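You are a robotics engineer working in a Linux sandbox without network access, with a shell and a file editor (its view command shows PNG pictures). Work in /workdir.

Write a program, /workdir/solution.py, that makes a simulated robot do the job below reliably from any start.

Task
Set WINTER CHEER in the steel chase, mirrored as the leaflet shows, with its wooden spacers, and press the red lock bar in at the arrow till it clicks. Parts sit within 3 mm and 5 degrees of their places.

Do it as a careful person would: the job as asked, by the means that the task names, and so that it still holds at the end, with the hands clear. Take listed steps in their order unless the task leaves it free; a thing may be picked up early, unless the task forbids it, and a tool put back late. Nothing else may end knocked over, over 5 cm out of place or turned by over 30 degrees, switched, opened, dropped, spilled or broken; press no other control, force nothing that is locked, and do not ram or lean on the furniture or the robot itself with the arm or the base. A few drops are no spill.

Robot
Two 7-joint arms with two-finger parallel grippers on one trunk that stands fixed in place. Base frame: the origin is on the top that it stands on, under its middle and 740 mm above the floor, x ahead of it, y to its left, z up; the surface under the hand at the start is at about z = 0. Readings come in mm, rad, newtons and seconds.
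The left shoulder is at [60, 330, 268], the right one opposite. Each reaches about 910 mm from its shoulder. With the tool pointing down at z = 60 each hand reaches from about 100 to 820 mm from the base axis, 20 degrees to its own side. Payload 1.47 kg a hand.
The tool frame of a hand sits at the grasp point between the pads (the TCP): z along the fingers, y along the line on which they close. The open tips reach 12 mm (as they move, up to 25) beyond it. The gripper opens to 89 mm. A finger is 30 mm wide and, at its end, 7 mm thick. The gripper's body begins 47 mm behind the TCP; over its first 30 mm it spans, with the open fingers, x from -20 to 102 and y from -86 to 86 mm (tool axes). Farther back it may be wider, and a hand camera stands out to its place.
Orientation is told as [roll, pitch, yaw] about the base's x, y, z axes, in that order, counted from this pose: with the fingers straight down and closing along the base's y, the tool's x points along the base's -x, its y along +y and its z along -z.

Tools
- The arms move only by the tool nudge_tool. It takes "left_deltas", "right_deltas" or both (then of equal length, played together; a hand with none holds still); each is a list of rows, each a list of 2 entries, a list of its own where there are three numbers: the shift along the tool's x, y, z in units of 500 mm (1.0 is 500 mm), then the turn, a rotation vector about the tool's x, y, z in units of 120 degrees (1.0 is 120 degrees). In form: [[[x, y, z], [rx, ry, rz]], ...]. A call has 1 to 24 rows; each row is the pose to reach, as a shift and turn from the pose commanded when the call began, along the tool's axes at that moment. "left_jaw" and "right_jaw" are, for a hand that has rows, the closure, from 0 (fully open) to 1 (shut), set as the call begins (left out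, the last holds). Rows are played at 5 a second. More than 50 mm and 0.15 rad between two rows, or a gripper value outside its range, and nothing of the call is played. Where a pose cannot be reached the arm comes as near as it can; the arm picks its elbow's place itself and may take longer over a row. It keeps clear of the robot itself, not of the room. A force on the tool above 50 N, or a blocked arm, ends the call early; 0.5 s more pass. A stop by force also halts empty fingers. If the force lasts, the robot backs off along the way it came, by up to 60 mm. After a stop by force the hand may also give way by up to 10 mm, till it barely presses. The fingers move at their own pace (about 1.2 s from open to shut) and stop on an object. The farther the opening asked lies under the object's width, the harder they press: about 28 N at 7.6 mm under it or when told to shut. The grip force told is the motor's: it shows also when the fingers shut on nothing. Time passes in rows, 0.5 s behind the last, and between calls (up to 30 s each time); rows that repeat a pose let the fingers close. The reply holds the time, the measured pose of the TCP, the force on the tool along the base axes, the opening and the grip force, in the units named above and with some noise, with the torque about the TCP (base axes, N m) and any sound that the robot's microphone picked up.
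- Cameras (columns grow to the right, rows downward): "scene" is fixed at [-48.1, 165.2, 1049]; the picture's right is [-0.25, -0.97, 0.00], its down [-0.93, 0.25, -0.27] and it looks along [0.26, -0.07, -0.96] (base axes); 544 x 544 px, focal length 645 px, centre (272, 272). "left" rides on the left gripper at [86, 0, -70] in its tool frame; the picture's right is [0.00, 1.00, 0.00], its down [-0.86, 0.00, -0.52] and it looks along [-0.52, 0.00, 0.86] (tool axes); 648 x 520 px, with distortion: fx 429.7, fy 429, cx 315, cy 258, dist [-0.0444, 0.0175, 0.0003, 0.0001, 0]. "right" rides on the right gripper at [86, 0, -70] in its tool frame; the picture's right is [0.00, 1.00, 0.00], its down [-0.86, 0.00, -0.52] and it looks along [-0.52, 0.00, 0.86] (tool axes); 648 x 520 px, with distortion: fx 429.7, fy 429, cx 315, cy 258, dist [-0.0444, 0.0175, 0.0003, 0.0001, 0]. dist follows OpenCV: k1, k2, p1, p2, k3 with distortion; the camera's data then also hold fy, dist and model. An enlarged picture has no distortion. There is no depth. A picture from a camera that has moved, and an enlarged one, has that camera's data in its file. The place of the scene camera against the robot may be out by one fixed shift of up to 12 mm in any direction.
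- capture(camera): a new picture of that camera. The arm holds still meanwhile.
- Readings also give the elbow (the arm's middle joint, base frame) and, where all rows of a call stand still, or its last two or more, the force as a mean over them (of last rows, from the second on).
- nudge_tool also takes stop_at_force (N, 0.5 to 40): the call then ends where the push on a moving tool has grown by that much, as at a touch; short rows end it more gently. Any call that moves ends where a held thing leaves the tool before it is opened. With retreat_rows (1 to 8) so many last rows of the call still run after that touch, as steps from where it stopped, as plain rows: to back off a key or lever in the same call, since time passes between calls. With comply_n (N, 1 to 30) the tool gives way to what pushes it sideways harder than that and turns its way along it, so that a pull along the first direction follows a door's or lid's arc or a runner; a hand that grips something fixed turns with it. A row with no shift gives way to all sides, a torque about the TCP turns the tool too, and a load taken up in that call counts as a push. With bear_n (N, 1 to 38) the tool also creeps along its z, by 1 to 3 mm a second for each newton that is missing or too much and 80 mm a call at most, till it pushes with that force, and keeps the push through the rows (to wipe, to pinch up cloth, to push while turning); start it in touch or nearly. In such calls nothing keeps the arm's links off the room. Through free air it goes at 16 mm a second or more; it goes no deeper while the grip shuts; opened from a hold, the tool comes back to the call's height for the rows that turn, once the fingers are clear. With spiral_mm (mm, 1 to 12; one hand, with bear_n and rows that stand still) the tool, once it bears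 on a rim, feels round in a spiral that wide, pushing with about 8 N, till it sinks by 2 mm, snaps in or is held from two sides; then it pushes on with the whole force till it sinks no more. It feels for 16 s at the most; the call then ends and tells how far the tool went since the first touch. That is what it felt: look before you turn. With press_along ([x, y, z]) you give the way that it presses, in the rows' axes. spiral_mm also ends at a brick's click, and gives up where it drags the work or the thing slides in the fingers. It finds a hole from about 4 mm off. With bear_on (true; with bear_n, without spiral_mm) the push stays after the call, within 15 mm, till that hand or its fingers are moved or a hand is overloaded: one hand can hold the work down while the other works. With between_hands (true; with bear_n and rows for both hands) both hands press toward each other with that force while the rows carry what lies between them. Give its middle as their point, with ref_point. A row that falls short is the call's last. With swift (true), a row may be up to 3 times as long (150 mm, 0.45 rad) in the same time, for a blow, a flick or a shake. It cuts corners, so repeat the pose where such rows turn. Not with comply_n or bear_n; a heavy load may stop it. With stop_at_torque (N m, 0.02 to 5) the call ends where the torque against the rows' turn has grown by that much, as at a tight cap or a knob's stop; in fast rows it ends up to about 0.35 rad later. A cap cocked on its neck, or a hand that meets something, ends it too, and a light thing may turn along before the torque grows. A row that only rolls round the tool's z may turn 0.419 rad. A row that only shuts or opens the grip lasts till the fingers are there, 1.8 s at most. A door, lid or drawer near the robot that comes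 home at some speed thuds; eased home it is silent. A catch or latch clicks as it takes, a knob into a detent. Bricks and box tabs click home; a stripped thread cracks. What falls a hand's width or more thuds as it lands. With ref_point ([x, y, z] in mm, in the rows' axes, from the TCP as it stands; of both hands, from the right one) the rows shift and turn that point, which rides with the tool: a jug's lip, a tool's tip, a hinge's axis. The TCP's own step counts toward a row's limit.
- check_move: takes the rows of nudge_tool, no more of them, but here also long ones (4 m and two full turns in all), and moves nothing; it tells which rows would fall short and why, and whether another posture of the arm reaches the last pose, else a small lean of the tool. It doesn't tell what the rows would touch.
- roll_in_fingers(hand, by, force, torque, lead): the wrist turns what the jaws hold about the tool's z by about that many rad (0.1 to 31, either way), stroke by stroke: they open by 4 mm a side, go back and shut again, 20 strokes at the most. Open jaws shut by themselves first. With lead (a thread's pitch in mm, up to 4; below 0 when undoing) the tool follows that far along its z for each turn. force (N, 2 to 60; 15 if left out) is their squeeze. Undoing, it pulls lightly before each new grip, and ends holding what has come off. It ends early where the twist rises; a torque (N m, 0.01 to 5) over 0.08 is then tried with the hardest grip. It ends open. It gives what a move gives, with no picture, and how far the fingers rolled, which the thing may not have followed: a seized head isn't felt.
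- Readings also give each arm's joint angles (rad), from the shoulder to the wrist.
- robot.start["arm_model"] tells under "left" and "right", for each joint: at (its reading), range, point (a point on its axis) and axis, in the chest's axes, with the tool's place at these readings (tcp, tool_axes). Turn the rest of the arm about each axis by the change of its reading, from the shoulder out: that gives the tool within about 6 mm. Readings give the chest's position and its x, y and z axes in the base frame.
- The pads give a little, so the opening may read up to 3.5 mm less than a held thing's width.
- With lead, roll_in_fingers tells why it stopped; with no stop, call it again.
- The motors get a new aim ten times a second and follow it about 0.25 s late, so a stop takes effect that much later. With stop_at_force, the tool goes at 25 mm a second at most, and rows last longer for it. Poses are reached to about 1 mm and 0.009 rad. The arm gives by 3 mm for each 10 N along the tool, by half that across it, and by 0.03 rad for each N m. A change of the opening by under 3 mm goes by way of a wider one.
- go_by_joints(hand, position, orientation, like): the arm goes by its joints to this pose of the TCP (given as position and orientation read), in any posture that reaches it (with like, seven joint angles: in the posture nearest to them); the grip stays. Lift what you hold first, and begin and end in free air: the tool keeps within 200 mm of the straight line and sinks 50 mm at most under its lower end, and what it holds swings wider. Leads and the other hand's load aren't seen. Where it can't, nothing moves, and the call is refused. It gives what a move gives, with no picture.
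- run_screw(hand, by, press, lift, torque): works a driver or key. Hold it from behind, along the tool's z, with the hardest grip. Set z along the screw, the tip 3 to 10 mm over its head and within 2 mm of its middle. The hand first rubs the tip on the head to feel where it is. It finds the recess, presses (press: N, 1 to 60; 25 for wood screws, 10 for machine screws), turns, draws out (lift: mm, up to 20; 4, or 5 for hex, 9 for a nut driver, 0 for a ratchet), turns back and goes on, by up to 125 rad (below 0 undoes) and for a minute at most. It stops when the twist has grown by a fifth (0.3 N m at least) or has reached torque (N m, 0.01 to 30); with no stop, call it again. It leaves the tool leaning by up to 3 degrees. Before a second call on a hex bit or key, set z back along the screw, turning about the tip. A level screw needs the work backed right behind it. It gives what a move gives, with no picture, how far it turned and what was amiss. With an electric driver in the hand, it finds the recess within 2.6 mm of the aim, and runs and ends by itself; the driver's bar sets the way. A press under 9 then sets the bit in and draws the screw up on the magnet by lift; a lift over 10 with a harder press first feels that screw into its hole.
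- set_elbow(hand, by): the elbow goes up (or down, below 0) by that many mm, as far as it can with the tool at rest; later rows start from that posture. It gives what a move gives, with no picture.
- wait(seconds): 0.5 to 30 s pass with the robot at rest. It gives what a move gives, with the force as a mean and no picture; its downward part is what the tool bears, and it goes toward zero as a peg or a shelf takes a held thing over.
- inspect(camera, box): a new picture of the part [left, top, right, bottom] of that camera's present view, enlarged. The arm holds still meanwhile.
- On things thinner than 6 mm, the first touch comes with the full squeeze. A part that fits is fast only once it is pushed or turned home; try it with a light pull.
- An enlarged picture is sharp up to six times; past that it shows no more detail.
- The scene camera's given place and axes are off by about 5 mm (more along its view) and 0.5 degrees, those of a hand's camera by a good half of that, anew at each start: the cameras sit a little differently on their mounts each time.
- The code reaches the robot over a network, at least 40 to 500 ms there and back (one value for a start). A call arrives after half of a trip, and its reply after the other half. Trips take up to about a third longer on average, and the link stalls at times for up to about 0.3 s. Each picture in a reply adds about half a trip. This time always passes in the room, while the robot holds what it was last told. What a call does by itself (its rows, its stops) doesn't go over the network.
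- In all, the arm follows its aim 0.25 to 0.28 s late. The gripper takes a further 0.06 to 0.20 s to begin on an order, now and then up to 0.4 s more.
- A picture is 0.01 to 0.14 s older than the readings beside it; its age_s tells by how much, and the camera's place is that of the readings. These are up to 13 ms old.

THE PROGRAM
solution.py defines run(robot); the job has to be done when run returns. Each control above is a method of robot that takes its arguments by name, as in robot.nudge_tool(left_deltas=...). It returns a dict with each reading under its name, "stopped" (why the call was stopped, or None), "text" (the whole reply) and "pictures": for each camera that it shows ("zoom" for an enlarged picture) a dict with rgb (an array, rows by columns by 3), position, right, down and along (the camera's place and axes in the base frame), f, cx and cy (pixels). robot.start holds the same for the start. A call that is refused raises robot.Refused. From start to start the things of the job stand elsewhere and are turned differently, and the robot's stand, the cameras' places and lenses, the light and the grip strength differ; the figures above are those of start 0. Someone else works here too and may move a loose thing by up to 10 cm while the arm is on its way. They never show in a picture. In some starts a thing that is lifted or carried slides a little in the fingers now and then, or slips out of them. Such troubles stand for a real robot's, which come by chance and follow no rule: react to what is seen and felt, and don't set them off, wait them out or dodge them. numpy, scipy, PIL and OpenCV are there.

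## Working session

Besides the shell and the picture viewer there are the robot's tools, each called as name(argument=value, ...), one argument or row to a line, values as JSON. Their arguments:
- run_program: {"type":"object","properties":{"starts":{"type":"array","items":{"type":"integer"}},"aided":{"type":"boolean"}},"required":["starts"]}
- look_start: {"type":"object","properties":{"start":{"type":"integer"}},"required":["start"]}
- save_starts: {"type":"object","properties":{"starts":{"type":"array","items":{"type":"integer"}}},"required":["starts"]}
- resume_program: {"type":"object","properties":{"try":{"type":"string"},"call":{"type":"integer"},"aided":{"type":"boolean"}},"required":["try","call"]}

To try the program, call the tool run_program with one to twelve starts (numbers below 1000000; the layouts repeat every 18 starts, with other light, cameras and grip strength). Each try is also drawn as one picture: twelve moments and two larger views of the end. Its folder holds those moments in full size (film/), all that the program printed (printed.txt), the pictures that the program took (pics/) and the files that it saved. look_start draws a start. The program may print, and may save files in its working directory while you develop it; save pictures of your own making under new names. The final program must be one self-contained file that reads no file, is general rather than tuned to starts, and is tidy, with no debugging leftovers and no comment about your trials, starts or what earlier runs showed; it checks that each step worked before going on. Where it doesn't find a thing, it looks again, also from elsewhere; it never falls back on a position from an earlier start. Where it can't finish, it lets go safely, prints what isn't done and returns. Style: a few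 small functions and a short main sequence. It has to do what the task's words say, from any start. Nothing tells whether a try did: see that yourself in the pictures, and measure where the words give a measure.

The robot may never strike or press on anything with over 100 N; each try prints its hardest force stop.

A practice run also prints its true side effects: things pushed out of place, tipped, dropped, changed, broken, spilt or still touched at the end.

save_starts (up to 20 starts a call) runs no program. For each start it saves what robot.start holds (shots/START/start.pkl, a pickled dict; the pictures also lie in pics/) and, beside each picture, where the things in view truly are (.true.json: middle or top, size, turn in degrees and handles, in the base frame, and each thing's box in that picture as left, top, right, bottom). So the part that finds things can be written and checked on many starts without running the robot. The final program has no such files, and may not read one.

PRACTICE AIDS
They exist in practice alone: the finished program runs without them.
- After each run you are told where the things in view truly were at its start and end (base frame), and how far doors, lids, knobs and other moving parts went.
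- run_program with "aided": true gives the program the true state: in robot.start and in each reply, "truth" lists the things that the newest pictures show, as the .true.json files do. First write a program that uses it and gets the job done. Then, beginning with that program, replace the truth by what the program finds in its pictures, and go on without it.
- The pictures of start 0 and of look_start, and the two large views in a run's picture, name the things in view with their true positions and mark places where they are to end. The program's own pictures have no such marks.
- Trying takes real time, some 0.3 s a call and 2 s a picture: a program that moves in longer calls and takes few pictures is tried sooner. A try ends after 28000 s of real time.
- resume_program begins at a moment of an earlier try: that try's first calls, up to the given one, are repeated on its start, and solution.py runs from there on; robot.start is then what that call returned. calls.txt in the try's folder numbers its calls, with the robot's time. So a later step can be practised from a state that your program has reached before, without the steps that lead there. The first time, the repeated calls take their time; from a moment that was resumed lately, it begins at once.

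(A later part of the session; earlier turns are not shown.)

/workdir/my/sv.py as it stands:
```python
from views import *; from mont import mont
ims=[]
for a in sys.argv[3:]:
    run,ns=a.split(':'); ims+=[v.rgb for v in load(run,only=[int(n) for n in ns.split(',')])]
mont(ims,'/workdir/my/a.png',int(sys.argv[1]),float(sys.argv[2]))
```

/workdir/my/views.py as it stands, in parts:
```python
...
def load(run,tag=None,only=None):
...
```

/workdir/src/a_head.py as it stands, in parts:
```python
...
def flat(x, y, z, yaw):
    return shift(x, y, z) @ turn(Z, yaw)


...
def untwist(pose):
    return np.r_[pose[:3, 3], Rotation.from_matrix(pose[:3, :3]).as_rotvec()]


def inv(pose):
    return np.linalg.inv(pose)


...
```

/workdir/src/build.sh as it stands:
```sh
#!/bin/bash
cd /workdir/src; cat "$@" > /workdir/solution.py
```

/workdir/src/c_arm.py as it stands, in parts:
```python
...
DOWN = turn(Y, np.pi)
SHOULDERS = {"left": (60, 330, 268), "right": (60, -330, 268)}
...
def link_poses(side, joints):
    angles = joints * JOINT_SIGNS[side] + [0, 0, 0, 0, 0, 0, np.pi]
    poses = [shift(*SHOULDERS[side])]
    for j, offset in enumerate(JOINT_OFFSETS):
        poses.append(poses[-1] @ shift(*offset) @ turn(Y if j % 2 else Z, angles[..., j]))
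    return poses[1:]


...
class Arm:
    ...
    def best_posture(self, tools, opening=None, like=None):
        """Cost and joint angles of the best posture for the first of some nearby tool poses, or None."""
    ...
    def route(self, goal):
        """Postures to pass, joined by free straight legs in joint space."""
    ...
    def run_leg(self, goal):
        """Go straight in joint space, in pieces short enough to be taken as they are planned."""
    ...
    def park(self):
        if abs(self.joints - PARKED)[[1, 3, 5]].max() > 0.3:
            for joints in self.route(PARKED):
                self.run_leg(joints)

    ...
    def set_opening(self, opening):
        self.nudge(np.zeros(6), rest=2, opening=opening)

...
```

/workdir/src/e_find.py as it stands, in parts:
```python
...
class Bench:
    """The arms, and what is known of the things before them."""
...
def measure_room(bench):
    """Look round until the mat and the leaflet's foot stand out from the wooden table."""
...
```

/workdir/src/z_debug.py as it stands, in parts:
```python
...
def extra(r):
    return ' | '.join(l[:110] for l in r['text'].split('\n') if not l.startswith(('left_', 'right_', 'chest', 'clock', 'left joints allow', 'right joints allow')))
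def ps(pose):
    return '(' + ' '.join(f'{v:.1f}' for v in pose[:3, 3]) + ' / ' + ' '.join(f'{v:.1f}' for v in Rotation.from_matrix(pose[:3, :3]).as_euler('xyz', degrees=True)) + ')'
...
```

```bash
cd /workdir; L(){ grep -n -m1 -B$3 -A$4 "$2" runs/012_start$1/log.txt | grep -v -E ' (slot) ' | cut -c1-210; echo; }; L 1 'TROUBLE stopped' 6 0;  L 1 'N is not seen' 7 0; L 1 '^611 TROUBLE' 9 0; grep -E '^(6[0-9][0-9]|7..) (confirm|found|read)' runs/012_start1/log.txt | cut -c1-170 | head -24
```

```text
243-243 nudge right 302.6 [0. 0. 0.] -> (181.2 144.9 37.8 / -179.8 0.7 -38.0) err [-0.82  0.28  1.02] F [ 0.1 -0.5 -0.6] w 41.8 19.9 
244-244 nudge right 304.1 [ -0.61  -0.19 -42.  ] -> (181.6 144.6 78.3 / -179.8 0.7 -38.0) err [-0.42 -0.02 -0.48] F [-0.3 -0.6 -0.3] w 41.8 20.8 
245-245 view 58
246-245 in hand I(173.3 150.8 40.8 / 0.6 -2.2 143.1) 0.95 0.86; change (0.4 0.7 0.2 / 0.9 -1.3 1.3)
247-247 leg right 306.4 (181.8 144.9 86.7 / -179.8 0.7 -38.0) off 0.04 err [-0.42 -0.16  0.15] w 41.8 
248-248 leg right 308.8 (236.6 47.1 85.0 / 177.4 6.8 19.1) off 0.09 err [-4.31  8.24 -2.49] w 31.8 stopped (right hand): the held thing left the tool; the commanded pose is now the measured one
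249:248 TROUBLE stopped (right hand): the held thing left the tool; the commanded pose is now the measured one

336-317 confirm N(414.2 -23.9 0.0 / 0.0 -0.4 90.9) 0.94 0.96; TRUE letter n block d=[0.21 0.02] yaw -89.0 tilt 0 z [0.0, 23.0]
337-318 nudge left 418.4 [0.31 0.18 3.08] -> (414.3 -28.9 53.4 / -180.0 -0.5 90.7) err [ 0.02 -0.75  1.53] F [ 0.1  0.3 -0.1] w 58.1 0.1 
338-319 nudge left 420.4 [-0.1   0.01 15.  ] -> (414.1 -28.5 36.4 / -180.0 -0.5 90.7) err [-0.18 -0.35 -0.47] F [ 0.3  0.7 -0.1] w 58.1 0.1 
339-320 nudge left 422.5 [0. 0. 0.] -> (413.8 -28.6 36.5 / -180.0 -0.5 90.7) err [-0.48 -0.45 -0.37] F [0.4 0.5 0.6] w 42.2 20.2 
340-321 nudge left 424.1 [  0.27  -0.02 -42.  ] -> (414.4 -28.6 78.8 / 180.0 -0.5 90.6) err [ 0.12 -0.45 -0.07] F [0.4 0.1 0.4] w 38.1 1.4 
341-322 view 73
342-322 in hand N(417.4 -24.4 39.7 / 2.7 4.8 91.7) 0.34 0.41; change (-0.5 -2.6 -2.6 / 2.6 5.1 0.8)
343:322 TROUBLE the N is not seen in the fingers

825-605 leg right 894.9 (477.4 -287.6 752.0 / -179.9 -48.2 5.8) off 0.08 err [-0.12  0.51 -0.04] w 88.7 
826-606 leg left 898.2 (439.3 -33.6 394.2 / -167.4 -12.8 -110.5) off 0.05 err [0.06 0.47 1.17] w 42.0 
827-608 leg left 901.4 (97.5 -20.6 74.4 / -180.0 -20.8 154.8) off 0.05 err [ 0.45 -0.3   0.2 ] w 42.0 
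828-609 view 138
829-609 view 139
830-610 small [97.42 50.83 19.  ] F(86.4 51.0 -2.1 / -0.2 -0.3 -123.6) 0.47 0.26; T(86.8 53.3 -1.9 / 0.8 -0.6 -93.0) 0.27 0.26;
831-611 read ('F', 0.61, 0.36) ('E', 0.27, 0.2) ('R', 0.25, 0.19)
832-611 read ('U', 0.2, 0.16) ('R', 0.15, 0.13) ('C', 0.14, 0.16)
833-611 confirm U(90.7 -16.7 -2.0 / 0.0 -0.0 65.0) 0.06 0.23; TRUE letter r block d=[-0.32  1.3 ] yaw 64.0 tilt 0 z [-2.0, 21.0]
834:611 TROUBLE a part is not where it was seen

611 read ('F', 0.61, 0.36) ('E', 0.27, 0.2) ('R', 0.25, 0.19)
611 read ('U', 0.2, 0.16) ('R', 0.15, 0.13) ('C', 0.14, 0.16)
611 confirm U(90.7 -16.7 -2.0 / 0.0 -0.0 65.0) 0.06 0.23; TRUE letter r block d=[-0.32  1.3 ] yaw 64.0 tilt 0 z [-2.0, 21.0]
617 read ('R', 0.93, 0.91) ('U', 0.74, 0.79) ('H', 0.64, 0.72)
617 found R(90.5 -17.6 -2.0 / -0.2 -0.2 64.6) 0.94 0.89; TRUE letter r block d=[-0.5   0.37] yaw 64.0 tilt 0 z [-2.0, 21.0]
624 read ('F', 0.62, 0.35) ('T', 0.32, 0.2) ('E', 0.27, 0.18)
624 read ('C', 0.23, 0.14) ('R', 0.15, 0.12) ('T', 0.15, 0.13)
624 confirm C(91.4 -18.0 -2.0 / 0.0 0.1 64.9) 0.07 0.22; TRUE letter r block d=[0.38 0.02] yaw 64.0 tilt 0 z [-2.0, 21.0]
633 read ('R', 0.91, 0.92) ('U', 0.74, 0.81) ('H', 0.61, 0.75)
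633 found R(90.2 -18.2 -2.4 / 1.1 0.3 64.8) 0.94 0.89; TRUE letter r block d=[-0.64 -0.27] yaw 64.0 tilt 0 z [-2.0, 21.0]
645 read ('F', 0.6, 0.36) ('T', 0.27, 0.18) ('E', 0.23, 0.2)
646 read ('N', 0.18, 0.16) ('N', 0.16, 0.16) ('U', 0.13, 0.13)
646 confirm N(89.5 -17.7 -2.0 / 0.1 0.0 65.8) 0.03 0.29; TRUE letter r block d=[-1.46  0.34] yaw 64.0 tilt 0 z [-2.0, 21.0]
653 read ('R', 0.9, 0.92) ('U', 0.73, 0.81) ('H', 0.63, 0.75)
653 found R(90.0 -17.1 -1.6 / 1.6 -0.1 64.6) 0.94 0.91; TRUE letter r block d=[-0.78  0.78] yaw 64.0 tilt 0 z [-2.0, 21.0]
661 read ('F', 0.61, 0.36) ('T', 0.28, 0.18) ('E', 0.24, 0.19)
661 read ('N', 0.18, 0.16) ('N', 0.17, 0.18) ('U', 0.13, 0.14)
661 confirm N(90.2 -18.0 -2.0 / 0.0 0.1 66.1) 0.04 0.27; TRUE letter r block d=[-0.75  0.01] yaw 64.0 tilt 0 z [-2.0, 21.0]
674 read ('R', 0.89, 0.93) ('U', 0.72, 0.81) ('R', 0.58, 0.67)
674 found R(89.5 -18.1 -2.3 / 1.4 0.4 64.7) 0.94 0.91; TRUE letter r block d=[-1.28 -0.13] yaw 64.0 tilt 0 z [-2.0, 21.0]
689 read ('F', 0.61, 0.36) ('T', 0.27, 0.18) ('R', 0.24, 0.2)
689 read ('N', 0.17, 0.16) ('N', 0.16, 0.16) ('U', 0.13, 0.15)
689 confirm N(89.9 -17.0 -2.0 / -0.0 -0.0 63.8) 0.04 0.31; TRUE letter r block d=[-1.09  0.95] yaw 64.0 tilt 0 z [-2.0, 21.0]
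697 read ('R', 0.92, 0.9) ('U', 0.72, 0.78) ('H', 0.64, 0.72)
```

```bash
cd /workdir/my; grep -n ' view ' ../runs/012_start4/log.txt | awk -F: '$1>195 && $1<225'; python3 sv.py 2 0.9 012_start1:138,73 012_start4:54,55; cat ../runs/012_start4/log.txt | sed -n 212p | cut -c150-700
```

```text
196:197 view 50
203:201 view 51
207:205 view 52
220:210 view 53
ght hand): the force on the tool changed by as much as was asked; the commanded pose now l
```

View /workdir/my/a.png

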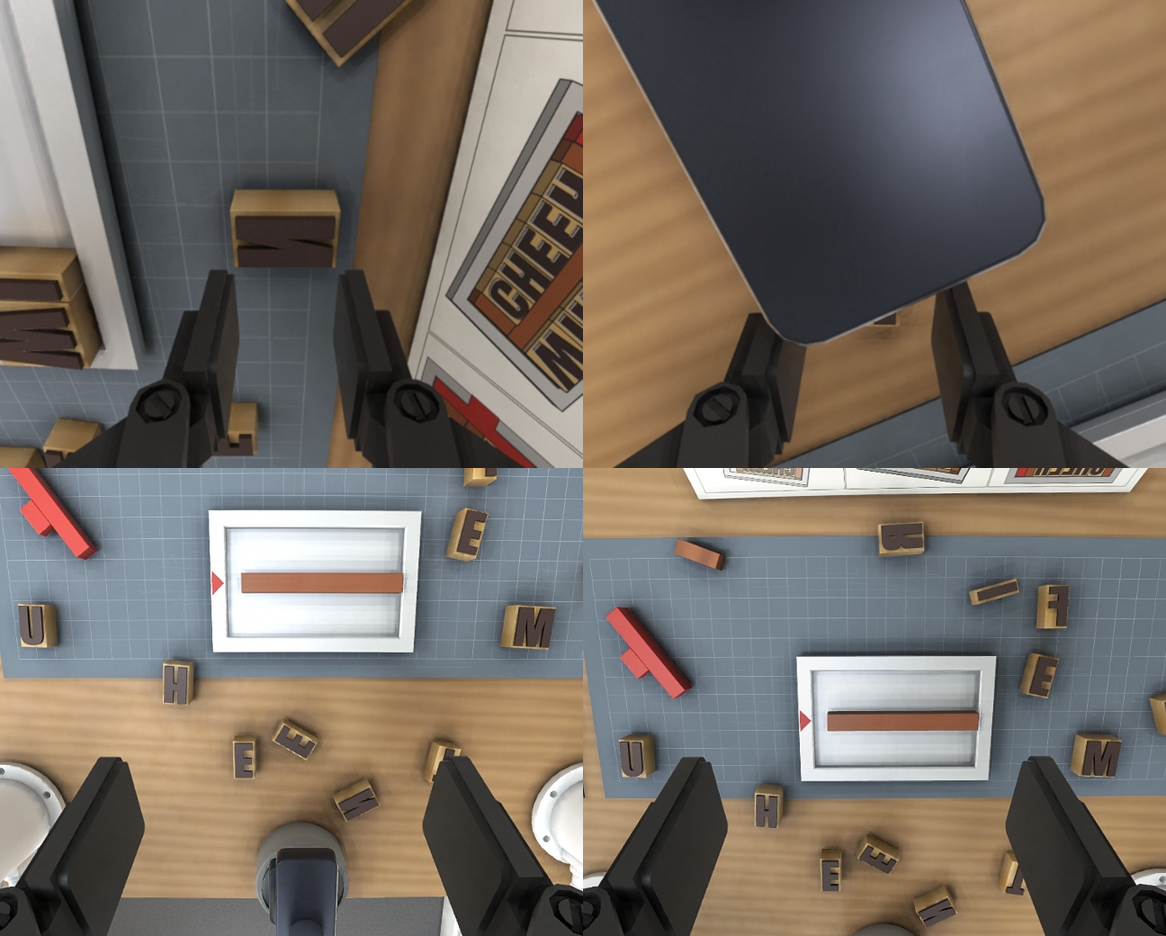

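```bash
cd /workdir/my; python3 sv.py 2 1 012_start4:52,53; grep -E 'nudge' ../runs/012_start4/log.txt | sed -n 20,34p | cut -c1-140; grep -c 'at (.*stopped' ../runs/012_start*/log.txt;  grep -h 'at (.*stopped' ../runs/012_start{0,1,2,10,14}/log.txt | cut -c1-110
```

```text
183 nudge left 202.2 [ 2.72  0.37 23.02] -> (312.5 -14.9 49.9 / 179.8 -0.7 -89.9) err [0.33 0.21 0.36] F [-0.2 -0.1 -1.1] w 18.1 26.1 
184 nudge left 203.8 [-0.1  -0.03  9.5 ] -> (312.4 -13.6 39.3 / 179.7 -0.7 -89.9) err [ 0.21  1.53 -0.74] F [ 0.   0.  -0.1] w 18.1 25.5 
184 nudge left 204.7 [ 2.59 -0.    1.03] -> (312.0 -16.9 38.8 / 179.7 -0.7 -89.9) err [-0.19  0.83 -0.24] F [-0.5 -0.2  0.2] w 18.1 25.3 
186 nudge left 206.8 [0. 0. 0.] -> (311.9 -16.7 39.0 / 179.8 -0.7 -89.9) err [-0.29  1.03 -0.04] F [ 0.  -0.1 -1. ] w 24.6 0.0 
187 nudge left 208.6 [ -0.49   0.33 -41.97] -> (310.7 -15.7 80.4 / 179.8 -0.8 -90.0) err [-1.2  1.  -0.6] F [ 0.   0.  -0.9] w 24.6 0.1 
189 nudge left 212.6 [0. 0. 0.] -> (286.0 16.9 145.5 / 180.0 -17.1 -45.0) err [-0.06  0.56 -0.8 ] F [ 0.9  0.4 -1. ] w 88.9 0.1 
191 nudge right 215.9 [0. 0. 0.] -> (477.2 -288.7 751.7 / -179.9 -48.2 5.6) err [-0.32 -0.59 -0.34] F [-0.1 -0.2  0.6] w 57.9 0.1 
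196 nudge right 226.9 [ 2.66  3.96 22.46] -> (174.8 -65.9 52.5 / -179.8 0.2 74.2) err [-0.53  0.04 -0.1 ] F [ 0.8 -0.5 -0.4] w 57.9 0.0 
197 nudge right 228.8 [-0.51  0.38  2.62] -> (174.4 -66.8 49.6 / 179.8 -0.2 74.2) err [-1.16 -0.28 -0.38] F [ 0.2  0.4 -0.1] w 57.9 0.1 
198 nudge right 230.5 [-0.04 -0.   15.  ] -> (175.5 -66.3 34.0 / 179.8 -0.1 74.3) err [-0.06  0.22 -0.98] F [0.1 0.2 0.3] w 57.9 0.1 
199 nudge right 232.5 [0. 0. 0.] -> (175.5 -66.2 34.3 / 179.8 -0.2 74.2) err [-0.06  0.32 -0.68] F [-0.9  0.  -0.2] w 42.1 25.5 
200 nudge right 233.8 [  0.11   0.   -42.  ] -> (176.0 -67.2 75.9 / 179.8 -0.1 74.3) err [ 0.44 -0.68 -1.08] F [ 0.9 -0.1 -0.3] w 42.1 25.4 
206 nudge right 240.1 [0.33 0.18 7.72] -> (346.2 -69.9 70.7 / -180.0 0.0 -89.7) err [-0.18 -0.3  -0.01] F [ 0.   0.3 -0.7] w 42.1 25.6 
207 nudge right 242.0 [-0.06 -0.06 15.  ] -> (347.0 -70.4 57.6 / -180.0 0.0 -89.7) err [0. 0. 0.] F [-0.4  0.4  0.1] w 42.1 25.6 stopped in 
208 nudge right 243.5 [1.17 4.57 2.9 ] -> (344.6 -69.6 57.5 / -180.0 -0.3 -90.1) err [0. 0. 0.] F [-0.4 -0.1  0.6] w 42.1 25.3 stopped in ro
../runs/012_start0/log.txt:0
../runs/012_start1/log.txt:3
../runs/012_start10/log.txt:0
../runs/012_start14/log.txt:1
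../runs/012_start2/log.txt:1
../runs/012_start4/log.txt:4
277 at (-4, 0, np.float64(3.012311899064702)) (-4.4 1.0 6.0 / -0.1 0.1 -0.2) stopped in row 3 (right hand): th
345 at (-4, 0, np.float64(2.140946000139948)) (-3.6 0.7 4.8 / -0.2 -0.0 -0.1) stopped in row 3 (left hand): th
396 at (-4, 0, np.float64(1.0981518835935695)) (-3.9 0.4 5.0 / 0.0 0.1 -0.1) stopped in row 3 (left hand): the
945 at (0.2, 0, 2) (0.3 -0.2 3.7 / -0.1 -0.1 -0.2) stopped in row 3 (left hand): the force on the tool changed
291 at (-4, 0, np.float64(1.814788303231083)) (-4.1 0.5 3.9 / 0.0 0.2 0.1) stopped in row 3 (right hand): the 
```

View /workdir/my/a.png

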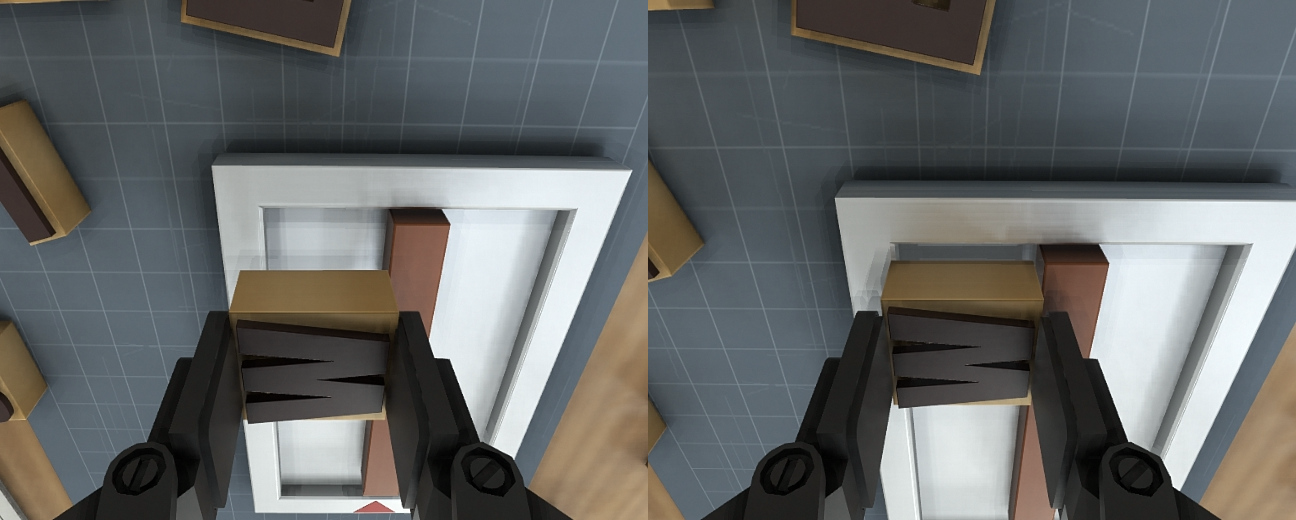

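```bash
cd /workdir/my; cat fake.py | head -60; grep -rn "found no way\|no posture" ../runs/*/printed.txt ../runs/00*/log.txt | cut -c1-200 | head
```

```text
import sys,os; sys.path.insert(0,'/workdir'); sys.path.insert(0,'/workdir/my')
import solution as S, numpy as np, geo
from scipy.spatial.transform import Rotation
class Fake:
    class Refused(Exception): pass
    def __init__(s,k): s.start=geo.start(k); s.r=dict(s.start)
    def go_by_joints(s,hand,position,orientation,like):
        s.r=dict(s.r); s.r[hand+'_position']=position; s.r[hand+'_orientation']=orientation; s.r[hand+'_joint angles']=like; return s.r
    def capture(s,camera): return s.start
if __name__=='__main__':
    os.chdir('/tmp')
    for side in ('left','right'):
        q=np.array([.3,-.5,.4,2,.3,1,.52]); T=S.link_poses(side,q)[6]; Q=S.postures(side,T)
        print(len(Q),abs(S.link_poses(side,Q)[6]-T).max(),abs(Q-q).max(1).min())
    for k in range(18):
        print(k,end=' '); S.log('start',k); S.run(Fake(k))
../runs/005_start14/printed.txt:5:refused it found no way there; nothing moved
../runs/006_start0/printed.txt:1:the left arm cannot go there: it found no way there; nothing moved
../runs/006_start10/printed.txt:1:the left arm cannot go there: it found no way there; nothing moved
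../runs/006_start12/printed.txt:1:the left arm cannot go there: it found no way there; nothing moved
../runs/006_start14/printed.txt:1:the left arm cannot go there: it found no way there; nothing moved
../runs/006_start15/printed.txt:1:the left arm cannot go there: it found no way there; nothing moved
../runs/006_start3/printed.txt:1:the left arm cannot go there: it found no way there; nothing moved
../runs/006_start4/printed.txt:1:the left arm cannot go there: it found no way there; nothing moved
../runs/006_start9/printed.txt:1:the left arm cannot go there: it found no way there; nothing moved
```

```bash
cd /workdir/src; cat > x_refuse.py <<'EOF'


def run(robot):
    bench = Bench(robot)
    measure_room(bench)
    rng = np.random.default_rng(int(robot.start['left_position'][0] * 10))
    data = []
    for arm in bench.arms:
        arm.set_opening(58)
        arm.other.park()
        for i in range(130):
            sign = np.sign(SHOULDERS[arm.side][Y])
            tool = flat(rng.uniform(0, 300), sign * rng.uniform(-400, 400), 85, rng.uniform(-np.pi, np.pi)) @ DOWN
            found = arm.best_posture([tool])
            if not found:
                continue
            try:
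                way = arm.route(found[1])
            except Trouble:
                data.append(dict(side=arm.side, start=arm.joints, goal=found[1], what='noroute'))
                continue
            for goal in way:
                start = arm.joints
                try:
                    arm.run_leg(goal)
                    data.append(dict(side=arm.side, start=start, goal=goal, what='ok', got=arm.joints))
                except Trouble as t:
                    step = untwist(inv(arm.commanded) @ link_poses(arm.side, goal)[6])
                    unit = np.reshape(step, (2, 3)) / [[500], [np.radians(120)]]
                    r = robot.check_move(**{arm.side + '_deltas': [(unit * (k + 1) / 10).tolist() for k in range(10)]})
                    data.append(dict(side=arm.side, start=start, goal=goal, what=str(t), got=arm.joints, check=r['text'], keys=list(r)))
                    break
            pickle.dump(data, open('legs.pkl', 'wb'))
EOF
./build.sh [a-w]_*.py z_debug.py x_refuse.py; grep -A12 '^248 TROUBLE' ../runs/012_start1/log.txt | cut -c1-150; grep -E '^2[5-7]. (found|confirm)' ../runs/012_start1/log.txt | cut -c1-150
```

```text
248 TROUBLE stopped (right hand): the held thing left the tool; the commanded pose is now the measured one
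249 nudge right 310.8 [0. 0. 0.] -> (235.6 48.1 85.1 / 177.4 6.8 19.1) err [-1.   1.   0.1] F [-0.6  0.  -0.1] w 46.7 0.0 
251 leg right 313.6 (530.1 -34.9 383.9 / -177.6 -17.2 8.8) off 0.05 err [ 1.33 -1.43  1.36] w 46.7 
252 leg right 316.3 (478.5 -286.9 750.1 / 179.6 -48.3 6.0) off 0.02 err [ 0.98  1.21 -1.94] w 46.7 
253 leg left 319.3 (275.1 237.8 306.6 / -179.8 -20.3 -90.2) off 0.02 err [-0.23 -0.46 -0.34] w 88.7 
254 view 59
255 view 60
256 small [176.52 128.88  19.  ] I(180.5 135.2 -0.1 / 0.3 -0.0 150.5) 0.97 0.98; F(177.0 137.2 0.2 / -0.4 0.2 -29.6) 0.73 0.57;
256 read ('I', 0.92, 0.98) ('I', 0.85, 0.98)
256 found I(180.5 135.2 -0.1 / 0.3 -0.1 150.5) 0.97 0.98; TRUE letter i block d=[-0.5   0.22] yaw 150.0 tilt 0 z [0.0, 23.0]
256 PLAN I(180.5 135.2 -0.1 / 0.3 -0.1 150.5) 0.97 0.98; right (-10.2 0.0 36.9 / 180.0 0.0 180.0) 0.71 direct
258 nudge right 324.4 [0. 0. 0.] -> (477.4 -287.9 751.9 / 179.6 -48.3 6.0) err [-0.12  0.21 -0.14] F [ 0.4 -0.3  0.6] w 58.2 0.1 
259 leg left 327.3 (478.3 288.4 751.8 / 179.9 -48.1 -5.7) off 0.02 err [ 0.78  0.29 -0.24] w 88.7 
256 found I(180.5 135.2 -0.1 / 0.3 -0.1 150.5) 0.97 0.98; TRUE letter i block d=[-0.5   0.22] yaw 150.0 tilt 0 z [0.0, 23.0]
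262 confirm I(181.0 135.6 -0.1 / -0.1 0.7 150.4) 0.98 0.90; TRUE letter i block d=[-0.15  0.64] yaw 150.0 tilt 0 z [0.0, 23.0]
264 confirm I(180.5 135.6 0.3 / -0.0 -2.0 150.4) 0.97 1.00; TRUE letter i block d=[-0.23  0.45] yaw 150.0 tilt 0 z [0.0, 23.0]
```

run_program(
  starts=[0,3],
  aided=true,
)

```text
start 0: the program ran to its end; ended at 469 s after 209 calls; force stops 0; side effects: none; picture: runs/013_start0/film.png
truly, at the start (base frame, mm): steel chase middle [321.0, 1.0, 8.0], turned -89.0 degrees; letter w block middle [443.0, -65.0, 12.0], turned 94.0 degrees; letter i block middle [86.0, 188.0, 10.0], turned 178.0 degrees; letter n block middle [79.0, -113.0, 10.0], turned -92.0 degrees; letter t block middle [193.0, -28.0, 10.0], turned 134.0 degrees; letter e block middle [104.0, 48.0, 10.0], turned 87.0 degrees; letter r block middle [364.0, -199.0, 12.0], turned 58.0 degrees; spacing block middle [201.0, 149.0, 8.0], turned 85.0 degrees; letter c block middle [428.0, -214.0, 12.0], turned -97.0 degrees; letter h block middle [193.0, 210.0, 10.0], turned 82.0 degrees; letter e block middle [449.0, 381.0, 12.0], turned 70.0 degrees; letter e block middle [312.0, -317.0, 10.0], turned 76.0 degrees; letter r block middle [469.0, 237.0, 12.0], turned -2.0 degrees; spacing block middle [183.0, -142.0, 7.0], turned 77.0 degrees; spacing bar middle [329.0, 143.0, 8.0], turned -179.0 degrees; lock bar middle [378.0, 269.0, 10.0], turned -21.0 degrees
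truly, at the end (base frame, mm): steel chase middle [321.0, 1.0, 8.0], turned -89.0 degrees; letter w block middle [443.0, -65.0, 12.0], turned 94.0 degrees; letter i block middle [86.0, 188.0, 10.0], turned 178.0 degrees; letter n block middle [79.0, -113.0, 10.0], turned -92.0 degrees; letter t block middle [193.0, -28.0, 10.0], turned 134.0 degrees; letter e block middle [104.0, 48.0, 10.0], turned 87.0 degrees; letter r block middle [364.0, -199.0, 12.0], turned 58.0 degrees; spacing block middle [201.0, 149.0, 8.0], turned 85.0 degrees; letter c block middle [428.0, -214.0, 12.0], turned -97.0 degrees; letter h block middle [193.0, 210.0, 10.0], turned 82.0 degrees; letter e block middle [449.0, 381.0, 12.0], turned 70.0 degrees; letter e block middle [312.0, -317.0, 10.0], turned 76.0 degrees; letter r block middle [469.0, 237.0, 12.0], turned -2.0 degrees; spacing block middle [183.0, -142.0, 7.0], turned 77.0 degrees; spacing bar middle [329.0, 143.0, 8.0], turned -179.0 degrees; lock bar middle [378.0, 269.0, 10.0], turned -21.0 degrees

start 3: the program ran to its end; ended at 807 s after 332 calls; force stops 0; side effects: none; picture: runs/013_start3/film.png
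truly, at the start (base frame, mm): steel chase middle [262.0, 40.0, 8.0], turned -90.0 degrees; letter w block middle [525.0, -276.0, 10.0], turned 71.0 degrees; letter i block middle [201.0, -108.0, 12.0], turned 107.0 degrees; letter n block middle [324.0, -310.0, 11.0], turned -16.0 degrees; letter t block middle [109.0, -36.0, 10.0], turned -172.0 degrees; letter e block middle [340.0, 206.0, 12.0], turned -171.0 degrees; letter r block middle [182.0, -235.0, 12.0], turned -85.0 degrees; spacing block middle [198.0, 197.0, 9.0], turned 60.0 degrees; letter c block middle [278.0, -240.0, 12.0], turned 4.0 degrees; letter h block middle [417.0, 124.0, 12.0], turned 29.0 degrees; letter e block middle [481.0, 309.0, 10.0], turned -109.0 degrees; letter e block middle [385.0, -258.0, 12.0], turned 155.0 degrees; letter r block middle [66.0, 119.0, 10.0], turned -76.0 degrees; spacing block middle [414.0, 51.0, 9.0], turned 144.0 degrees; spacing bar middle [365.0, 44.0, 8.0], turned -88.0 degrees; lock bar middle [347.0, 353.0, 10.0], turned 97.0 degrees
truly, at the end (base frame, mm): steel chase middle [262.0, 40.0, 8.0], turned -90.0 degrees; letter w block middle [525.0, -276.0, 10.0], turned 71.0 degrees; letter n block middle [324.0, -310.0, 11.0], turned -16.0 degrees; letter t block middle [109.0, -36.0, 10.0], turned -172.0 degrees; letter e block middle [340.0, 206.0, 12.0], turned -171.0 degrees; letter r block middle [182.0, -235.0, 12.0], turned -85.0 degrees; spacing block middle [198.0, 197.0, 9.0], turned 60.0 degrees; letter h block middle [417.0, 124.0, 12.0], turned 29.0 degrees; letter e block middle [481.0, 309.0, 10.0], turned -109.0 degrees; letter r block middle [66.0, 119.0, 10.0], turned -76.0 degrees; spacing block middle [414.0, 51.0, 9.0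], turned 144.0 degrees; spacing bar middle [378.0, 71.0, 8.0], turned -89.0 degrees; lock bar middle [347.0, 353.0, 10.0], turned 97.0 degrees; letter u block middle [222.0, 319.0, 12.0], turned -93.0 degrees; shadow box lid middle [282.0, 457.0, 17.0], turned 0.0 degrees
```

```bash
cd /workdir/my; cat > t20.py <<'EOF'
from views import *
np.set_printoptions(precision=2,suppress=True,linewidth=200)
for run in sys.argv[1:]:
    D=pickle.load(open(f'/workdir/runs/{run}/legs.pkl','rb'))
    import collections; print(collections.Counter(d['what'][:60] for d in D))
    last=None
    for d in D:
        if 'check' in d:
            same=last is not None and abs(last-d['got']).max()<.01; last=d['got']
            if same: continue
            print(d['side'],S.ps(S.link_poses(d['side'],d['got'])[6]),'->',S.ps(S.link_poses(d['side'],d['goal'])[6]),d['got'],d['goal'])
            print('    ',S.extra({'text':d['check']})[:330])
EOF
python3 t20.py 013_start0 013_start3 | head -70
```

```text
Counter({'ok': 107, 'the left arm cannot go there: it found no way there; nothing': 14, 'stopped (right hand): the arm was blocked (upper arm on some': 1})
left (430.4 312.4 188.2 / -130.7 6.4 -81.8) -> (231.9 375.0 85.0 / 180.0 0.0 -44.7) [-1.03 -0.91  0.83  2.93 -1.38 -0.53  0.03] [-1.9  -1.02  1.16  2.88 -2.1  -1.14  0.72]
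     every row is in reach
left (290.1 55.3 155.6 / -170.0 27.9 131.1) -> (76.9 207.2 85.0 / 180.0 0.0 52.8) [-0.23 -0.23  0.67  2.56 -2.16 -0.59 -1.23] [-0.07 -1.04  0.93  3.04 -2.26 -1.1  -2.2 ]
     every row is in reach
left (133.0 27.6 92.7 / -175.1 11.4 -88.7) -> (139.3 135.9 85.0 / 180.0 -0.0 90.0) [ 0.54 -0.25  0.88  2.62  0.1   0.87 -0.24] [ 0.7  -0.88  0.66  3.08  0.63  0.93  2.32]
     every row is in reach
left (468.7 214.7 191.8 / -135.3 11.8 -102.8) -> (165.5 371.0 85.0 / 180.0 0.0 -22.9) [-0.55 -0.48  0.67  2.81 -1.1  -0.2  -0.53] [-1.74 -0.93  0.82  3.05 -2.37 -1.    1.08]
     left hand would fall short: row 8, 9, 10 (row 8: joint 2, 4 at its end (1 is at the shoulder); short by 20.0 m
left (409.3 133.2 211.1 / 165.5 48.8 148.9) -> (208.5 257.0 85.0 / 180.0 0.0 105.2) [-0.16 -0.65  0.56  2.92 -0.99 -0.17 -2.06] [-1.07 -0.87  1.07  2.9  -2.22 -1.   -2.12]
     every row is in reach
left (122.8 11.9 84.8 / -179.8 -0.1 41.2) -> (111.1 145.6 85.0 / 180.0 -0.0 -171.2) [ 0.83 -0.26  0.58  2.74  0.24  0.64  1.92] [ 0.49 -1.39  1.07  3.07  1.07  1.42 -2.44]
     left hand would fall short: row 7, 8, 9, 10 (row 7: the arm would meet the robot's body; short by 10.0 mm and 
left (433.0 188.8 183.8 / -118.2 17.6 -83.7) -> (184.1 193.2 85.0 / 180.0 0.0 64.1) [-0.59 -1.    1.17  2.87 -1.13 -0.05  0.23] [-0.06 -1.63  1.16  3.08  1.16  1.66  1.12]
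     every row is in reach
left (167.5 169.5 129.8 / 179.8 -1.7 -91.6) -> (102.8 153.7 85.0 / -180.0 0.0 -22.3) [ 0.43 -1.2   0.6   3.05  0.61  1.26 -1.12] [ 0.41 -1.74  1.18  3.08  1.19  1.76  0.08]
     every row is in reach
left (145.9 -36.5 273.4 / -138.3 57.4 170.7) -> (9.9 201.0 155.0 / 180.0 0.0 114.1) [ 0.41 -1.19  0.7   2.94 -1.4  -0.46 -0.82] [ 0.33 -1.22  0.79  2.89 -2.39 -1.41 -0.64]
     every row is in reach
left (189.4 -139.0 284.3 / -145.2 45.3 155.5) -> (112.7 169.3 85.0 / -180.0 -0.0 53.9) [ 0.14 -0.49  0.82  2.5  -1.47 -0.44 -1.04] [-0.38 -1.05  1.13  2.92 -2.11 -1.16 -2.36]
     every row is in reach
left (291.1 55.4 93.8 / -179.9 -0.1 -67.2) -> (156.8 -239.4 85.0 / 180.0 0.0 -67.3) [ 0.71 -0.14  0.16  2.62  0.03  0.65 -0.33] [ 0.99  0.58  0.48  1.75 -0.33  0.9   0.44]
     left hand would fall short: row 10 (row 10: the arm would meet the other arm; short by 8.0 mm and 0.0 rad; no 
left (83.2 78.0 136.1 / -178.6 3.8 -55.6) -> (18.8 143.4 85.0 / -180.0 0.0 -22.0) [ 0.8  -0.75  0.69  2.81  0.51  1.09  0.08] [ 0.96 -1.42  1.09  3.07  1.08  1.45  0.64]
     every row is in reach
left (447.3 81.7 198.3 / -134.2 3.6 -111.2) -> (225.0 322.6 85.0 / 180.0 0.0 156.5) [-0.41 -0.39  0.83  2.68 -1.13 -0.17 -0.28] [-1.45 -0.83  1.05  2.89 -2.25 -0.97 -1.6 ]
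     left hand would fall short: row 10 (row 10: the arm would meet the robot's body; short by 18.0 mm and 0.087 ra
right (-339.0 85.7 335.1 / -154.0 -49.2 82.7) -> (11.6 -171.2 85.0 / 180.0 0.0 149.3) [-2.12  0.49 -1.81  2.29  0.5   0.11  0.42] [-2.65 -1.39 -1.19  2.96  1.98 -1.46 -2.28]
     right hand would fall short: row 10 (row 10: the arm would meet the robot's body; short by 22.0 mm and 0.052 r
Counter({'ok': 169, 'the left arm cannot go there: it found no way there; nothing': 20, 'the right arm cannot go there: it found no way there; nothin': 10, 'noroute': 3})
left (362.8 84.6 222.3 / 137.1 32.4 95.3) -> (149.1 206.3 85.0 / -180.0 0.0 61.5) [ 0.08 -0.69  0.41  2.92 -1.24 -0.19 -2.54] [-0.57 -0.92  1.03  2.95 -2.22 -1.03 -2.44]
     left hand would fall short: row 9 (row 9: the arm would meet the robot's body; short by 7.0 mm and 0.035 rad; 
left (408.8 56.8 131.5 / -142.4 -18.3 -83.2) -> (212.4 255.5 85.0 / 180.0 0.0 166.2) [-0.72 -0.52  1.3   2.71 -1.04 -0.24  0.47] [-1.16 -1.    1.12  2.91 -2.14 -1.11 -1.16]
     every row is in reach
left (228.3 243.6 134.0 / -178.2 -0.2 -139.1) -> (173.9 186.2 85.0 / -180.0 0.0 -132.9) [ 0.02 -1.2   0.5   3.07  0.51  1.24 -2.38] [-0.03 -1.72  1.18  3.07  1.19  1.74 -2.28]
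     every row is in reach
left (142.6 -71.9 248.1 / -142.2 37.0 160.2) -> (70.8 159.1 155.0 / -180.0 0.0 76.4) [ 0.16 -0.77  0.77  2.72 -1.52 -0.68 -0.8 ] [-0.15 -1.18  0.92  2.8  -2.3  -1.4  -1.68]
     every row is in reach
left (532.9 288.3 243.4 / -146.6 39.3 -131.1) -> (168.0 374.2 85.0 / 180.0 0.0 -109.0) [-0.77 -0.33  0.61  2.51 -1.66 -0.22 -0.83] [-1.63 -0.8   0.76  3.02 -2.45 -0.9  -0.28]
     left hand would fall short: row 10 (row 10: the arm would meet the robot's body; short by 19.0 mm and 0.052 ra
left (154.5 10.1 84.9 / -180.0 0.1 -132.9) -> (137.2 149.8 85.0 / -180.0 0.0 -156.5) [ 0.91 -0.21  0.4   2.71  0.13  0.62 -1.13] [ 0.44 -1.22  0.98  3.08  0.97  1.25 -2.24]
     every row is in reach
left (348.1 26.5 208.2 / -130.6 5.2 -123.9) -> (146.9 198.8 85.0 / 180.0 0.0 64.1) [ 0.01 -0.59  0.67  2.86 -1.01 -0.2  -0.36] [-0.55 -0.93  1.05  2.93 -2.21 -1.04 -2.36]
     every row is in reach
left (427.4 174.8 217.4 / -145.2 -40.4 -59.2) -> (220.6 302.2 85.0 / 180.0 -0.0 24.6) [-0.7  -0.78  0.78  2.86 -1.33 -0.56  0.96] [-1.51 -1.19  1.14  2.95 -2.06 -1.27  2.24]
     every row is in reach
left (97.6 -71.3 84.8 / 179.9 0.1 -20.1) -> (191.4 192.1 85.0 / 180.0 0.0 117.1) [ 0.77  0.03  0.71  2.48 -0.03  0.64  1.15] [-0.02 -1.44  1.1   3.07  1.09  1.47  2.08]
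     every row is in reach
left (290.9 56.5 154.5 / 179.6 0.7 175.0) -> (107.8 202.0 85.0 / 180.0 0.0 44.4) [-1.17 -0.77  1.58  2.09 -2.3  -1.19 -0.05] [-0.29 -0.98  0.97  3.   -2.24 -1.07 -2.52]
     every row is in reach
left (294.4 246.0 84.9 / 179.9 -0.2 13.6) -> (143.2 168.6 85.0 / 180.0 0.0 34.0) [ 0.24 -0.54  0.13  2.99  0.1   0.69  0.51] [ 0.14 -1.81  1.2   3.07  1.22  1.83  0.8 ]
     every row is in reach
left (427.7 286.9 197.0 / -141.2 -38.0 -43.2) -> (231.2 340.7 85.0 / 180.0 0.0 -9.9) [-0.89 -0.92  0.78  2.98 -1.29 -0.5   0.98] [-1.74 -1.14  1.16  2.92 -2.06 -1.24  1.44]
     every row is in reach
left (438.7 207.9 162.7 / -139.0 7.4 -99.6) -> (165.3 372.8 93.0 / -180.0 0.0 154.9) [-0.38 -0.45  0.55  2.85 -1.23 -0.11 -0.31] [-1.37 -0.69  0.6   2.98 -2.63 -0.83 -1.68]
     left hand would fall short: row 8, 9, 10 (row 8: joint 2, 4 at its end (1 is at the shoulder); short by 35.0 m
left (295.7 49.1 84.3 / 179.9 0.3 -70.7) -> (191.8 170.0 85.0 / -180.0 0.0 -145.3) [ 0.62 -0.08  0.25  2.6   0.03  0.63 -0.39] [ 0.32 -0.95  0.77  3.07  0.74  1.   -2.16]
     every row is in reach
left (330.2 75.4 181.9 / 141.9 33.6 106.2) -> (209.1 293.3 85.0 / -180.0 0.0 82.3) [ 0.15 -0.73  0.61  2.99 -1.05 -0.05 -2.36] [-1.14 -0.74  0.96  2.91 -2.35 -0.89 -2.6 ]
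     left hand would fall short: row 6, 7, 8, 9, 10 (row 6: joint 2, 4, 7 at its end (1 is at the shoulder); short 
left (279.5 201.5 84.7 / 179.7 0.2 15.8) -> (234.6 265.7 85.0 / 180.0 -0.0 140.9) [ 0.42 -0.51  0.13  2.97  0.11  0.68  0.72] [-0.52 -1.57  1.14  3.08  1.14  1.6   2.  ]
     every row is in reach
right (477.0 -288.1 752.5 / 179.8 -48.4 5.9) -> (226.6 -211.3 85.0 / 180.0 0.0 -167.2) [ 0.07 -0.2   0.02  1.    0.01  1.5  -0.01] [-0.56 -0.26  1.01  2.66 -2.77 -0.66 -0.08]
     right hand would fall short: row 10 (row 10: the arm would meet the robot's body; short by 12.0 mm and 0.052 r
right (268.9 56.9 195.8 / -163.6 -40.3 44.0) -> (106.3 -219.2 85.0 / 180.0 0.0 52.6) [ 1.35 -0.29 -0.07  2.71  1.29 -0.08 -0.93] [ 2.21 -0.65 -0.66  2.97  2.59 -0.79 -2.  ]
     right hand would fall short: row 9, 10 (row 9: joint 2, 4 at its end (1 is at the shoulder); short by 24.0 mm 
right (162.8 152.6 175.7 / -141.0 -9.2 9.3) -> (54.4 152.8 85.0 / -180.0 0.0 2.9) [ 1.54 -0.07 -0.04  2.51  1.29  0.03  0.  ] [ 1.09  0.29  0.51  2.17 -0.21  0.73  1.68]
     right hand would fall short: row 10 (row 10: the arm would meet the other arm; short by 17.0 mm and 0.087 rad;
right (393.6 -88.2 148.4 / 150.6 -31.7 51.7) -> (224.1 -293.0 85.0 / 180.0 0.0 -154.3) [-0.26 -0.47  0.92  2.79 -0.97  0.05  0.93] [-0.79 -0.39  0.78  2.79 -2.7  -0.68 -0.84]
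     right hand would fall short: row 10 (row 10: the arm would meet the robot's body; short by 12.0 mm and 0.122 r
```

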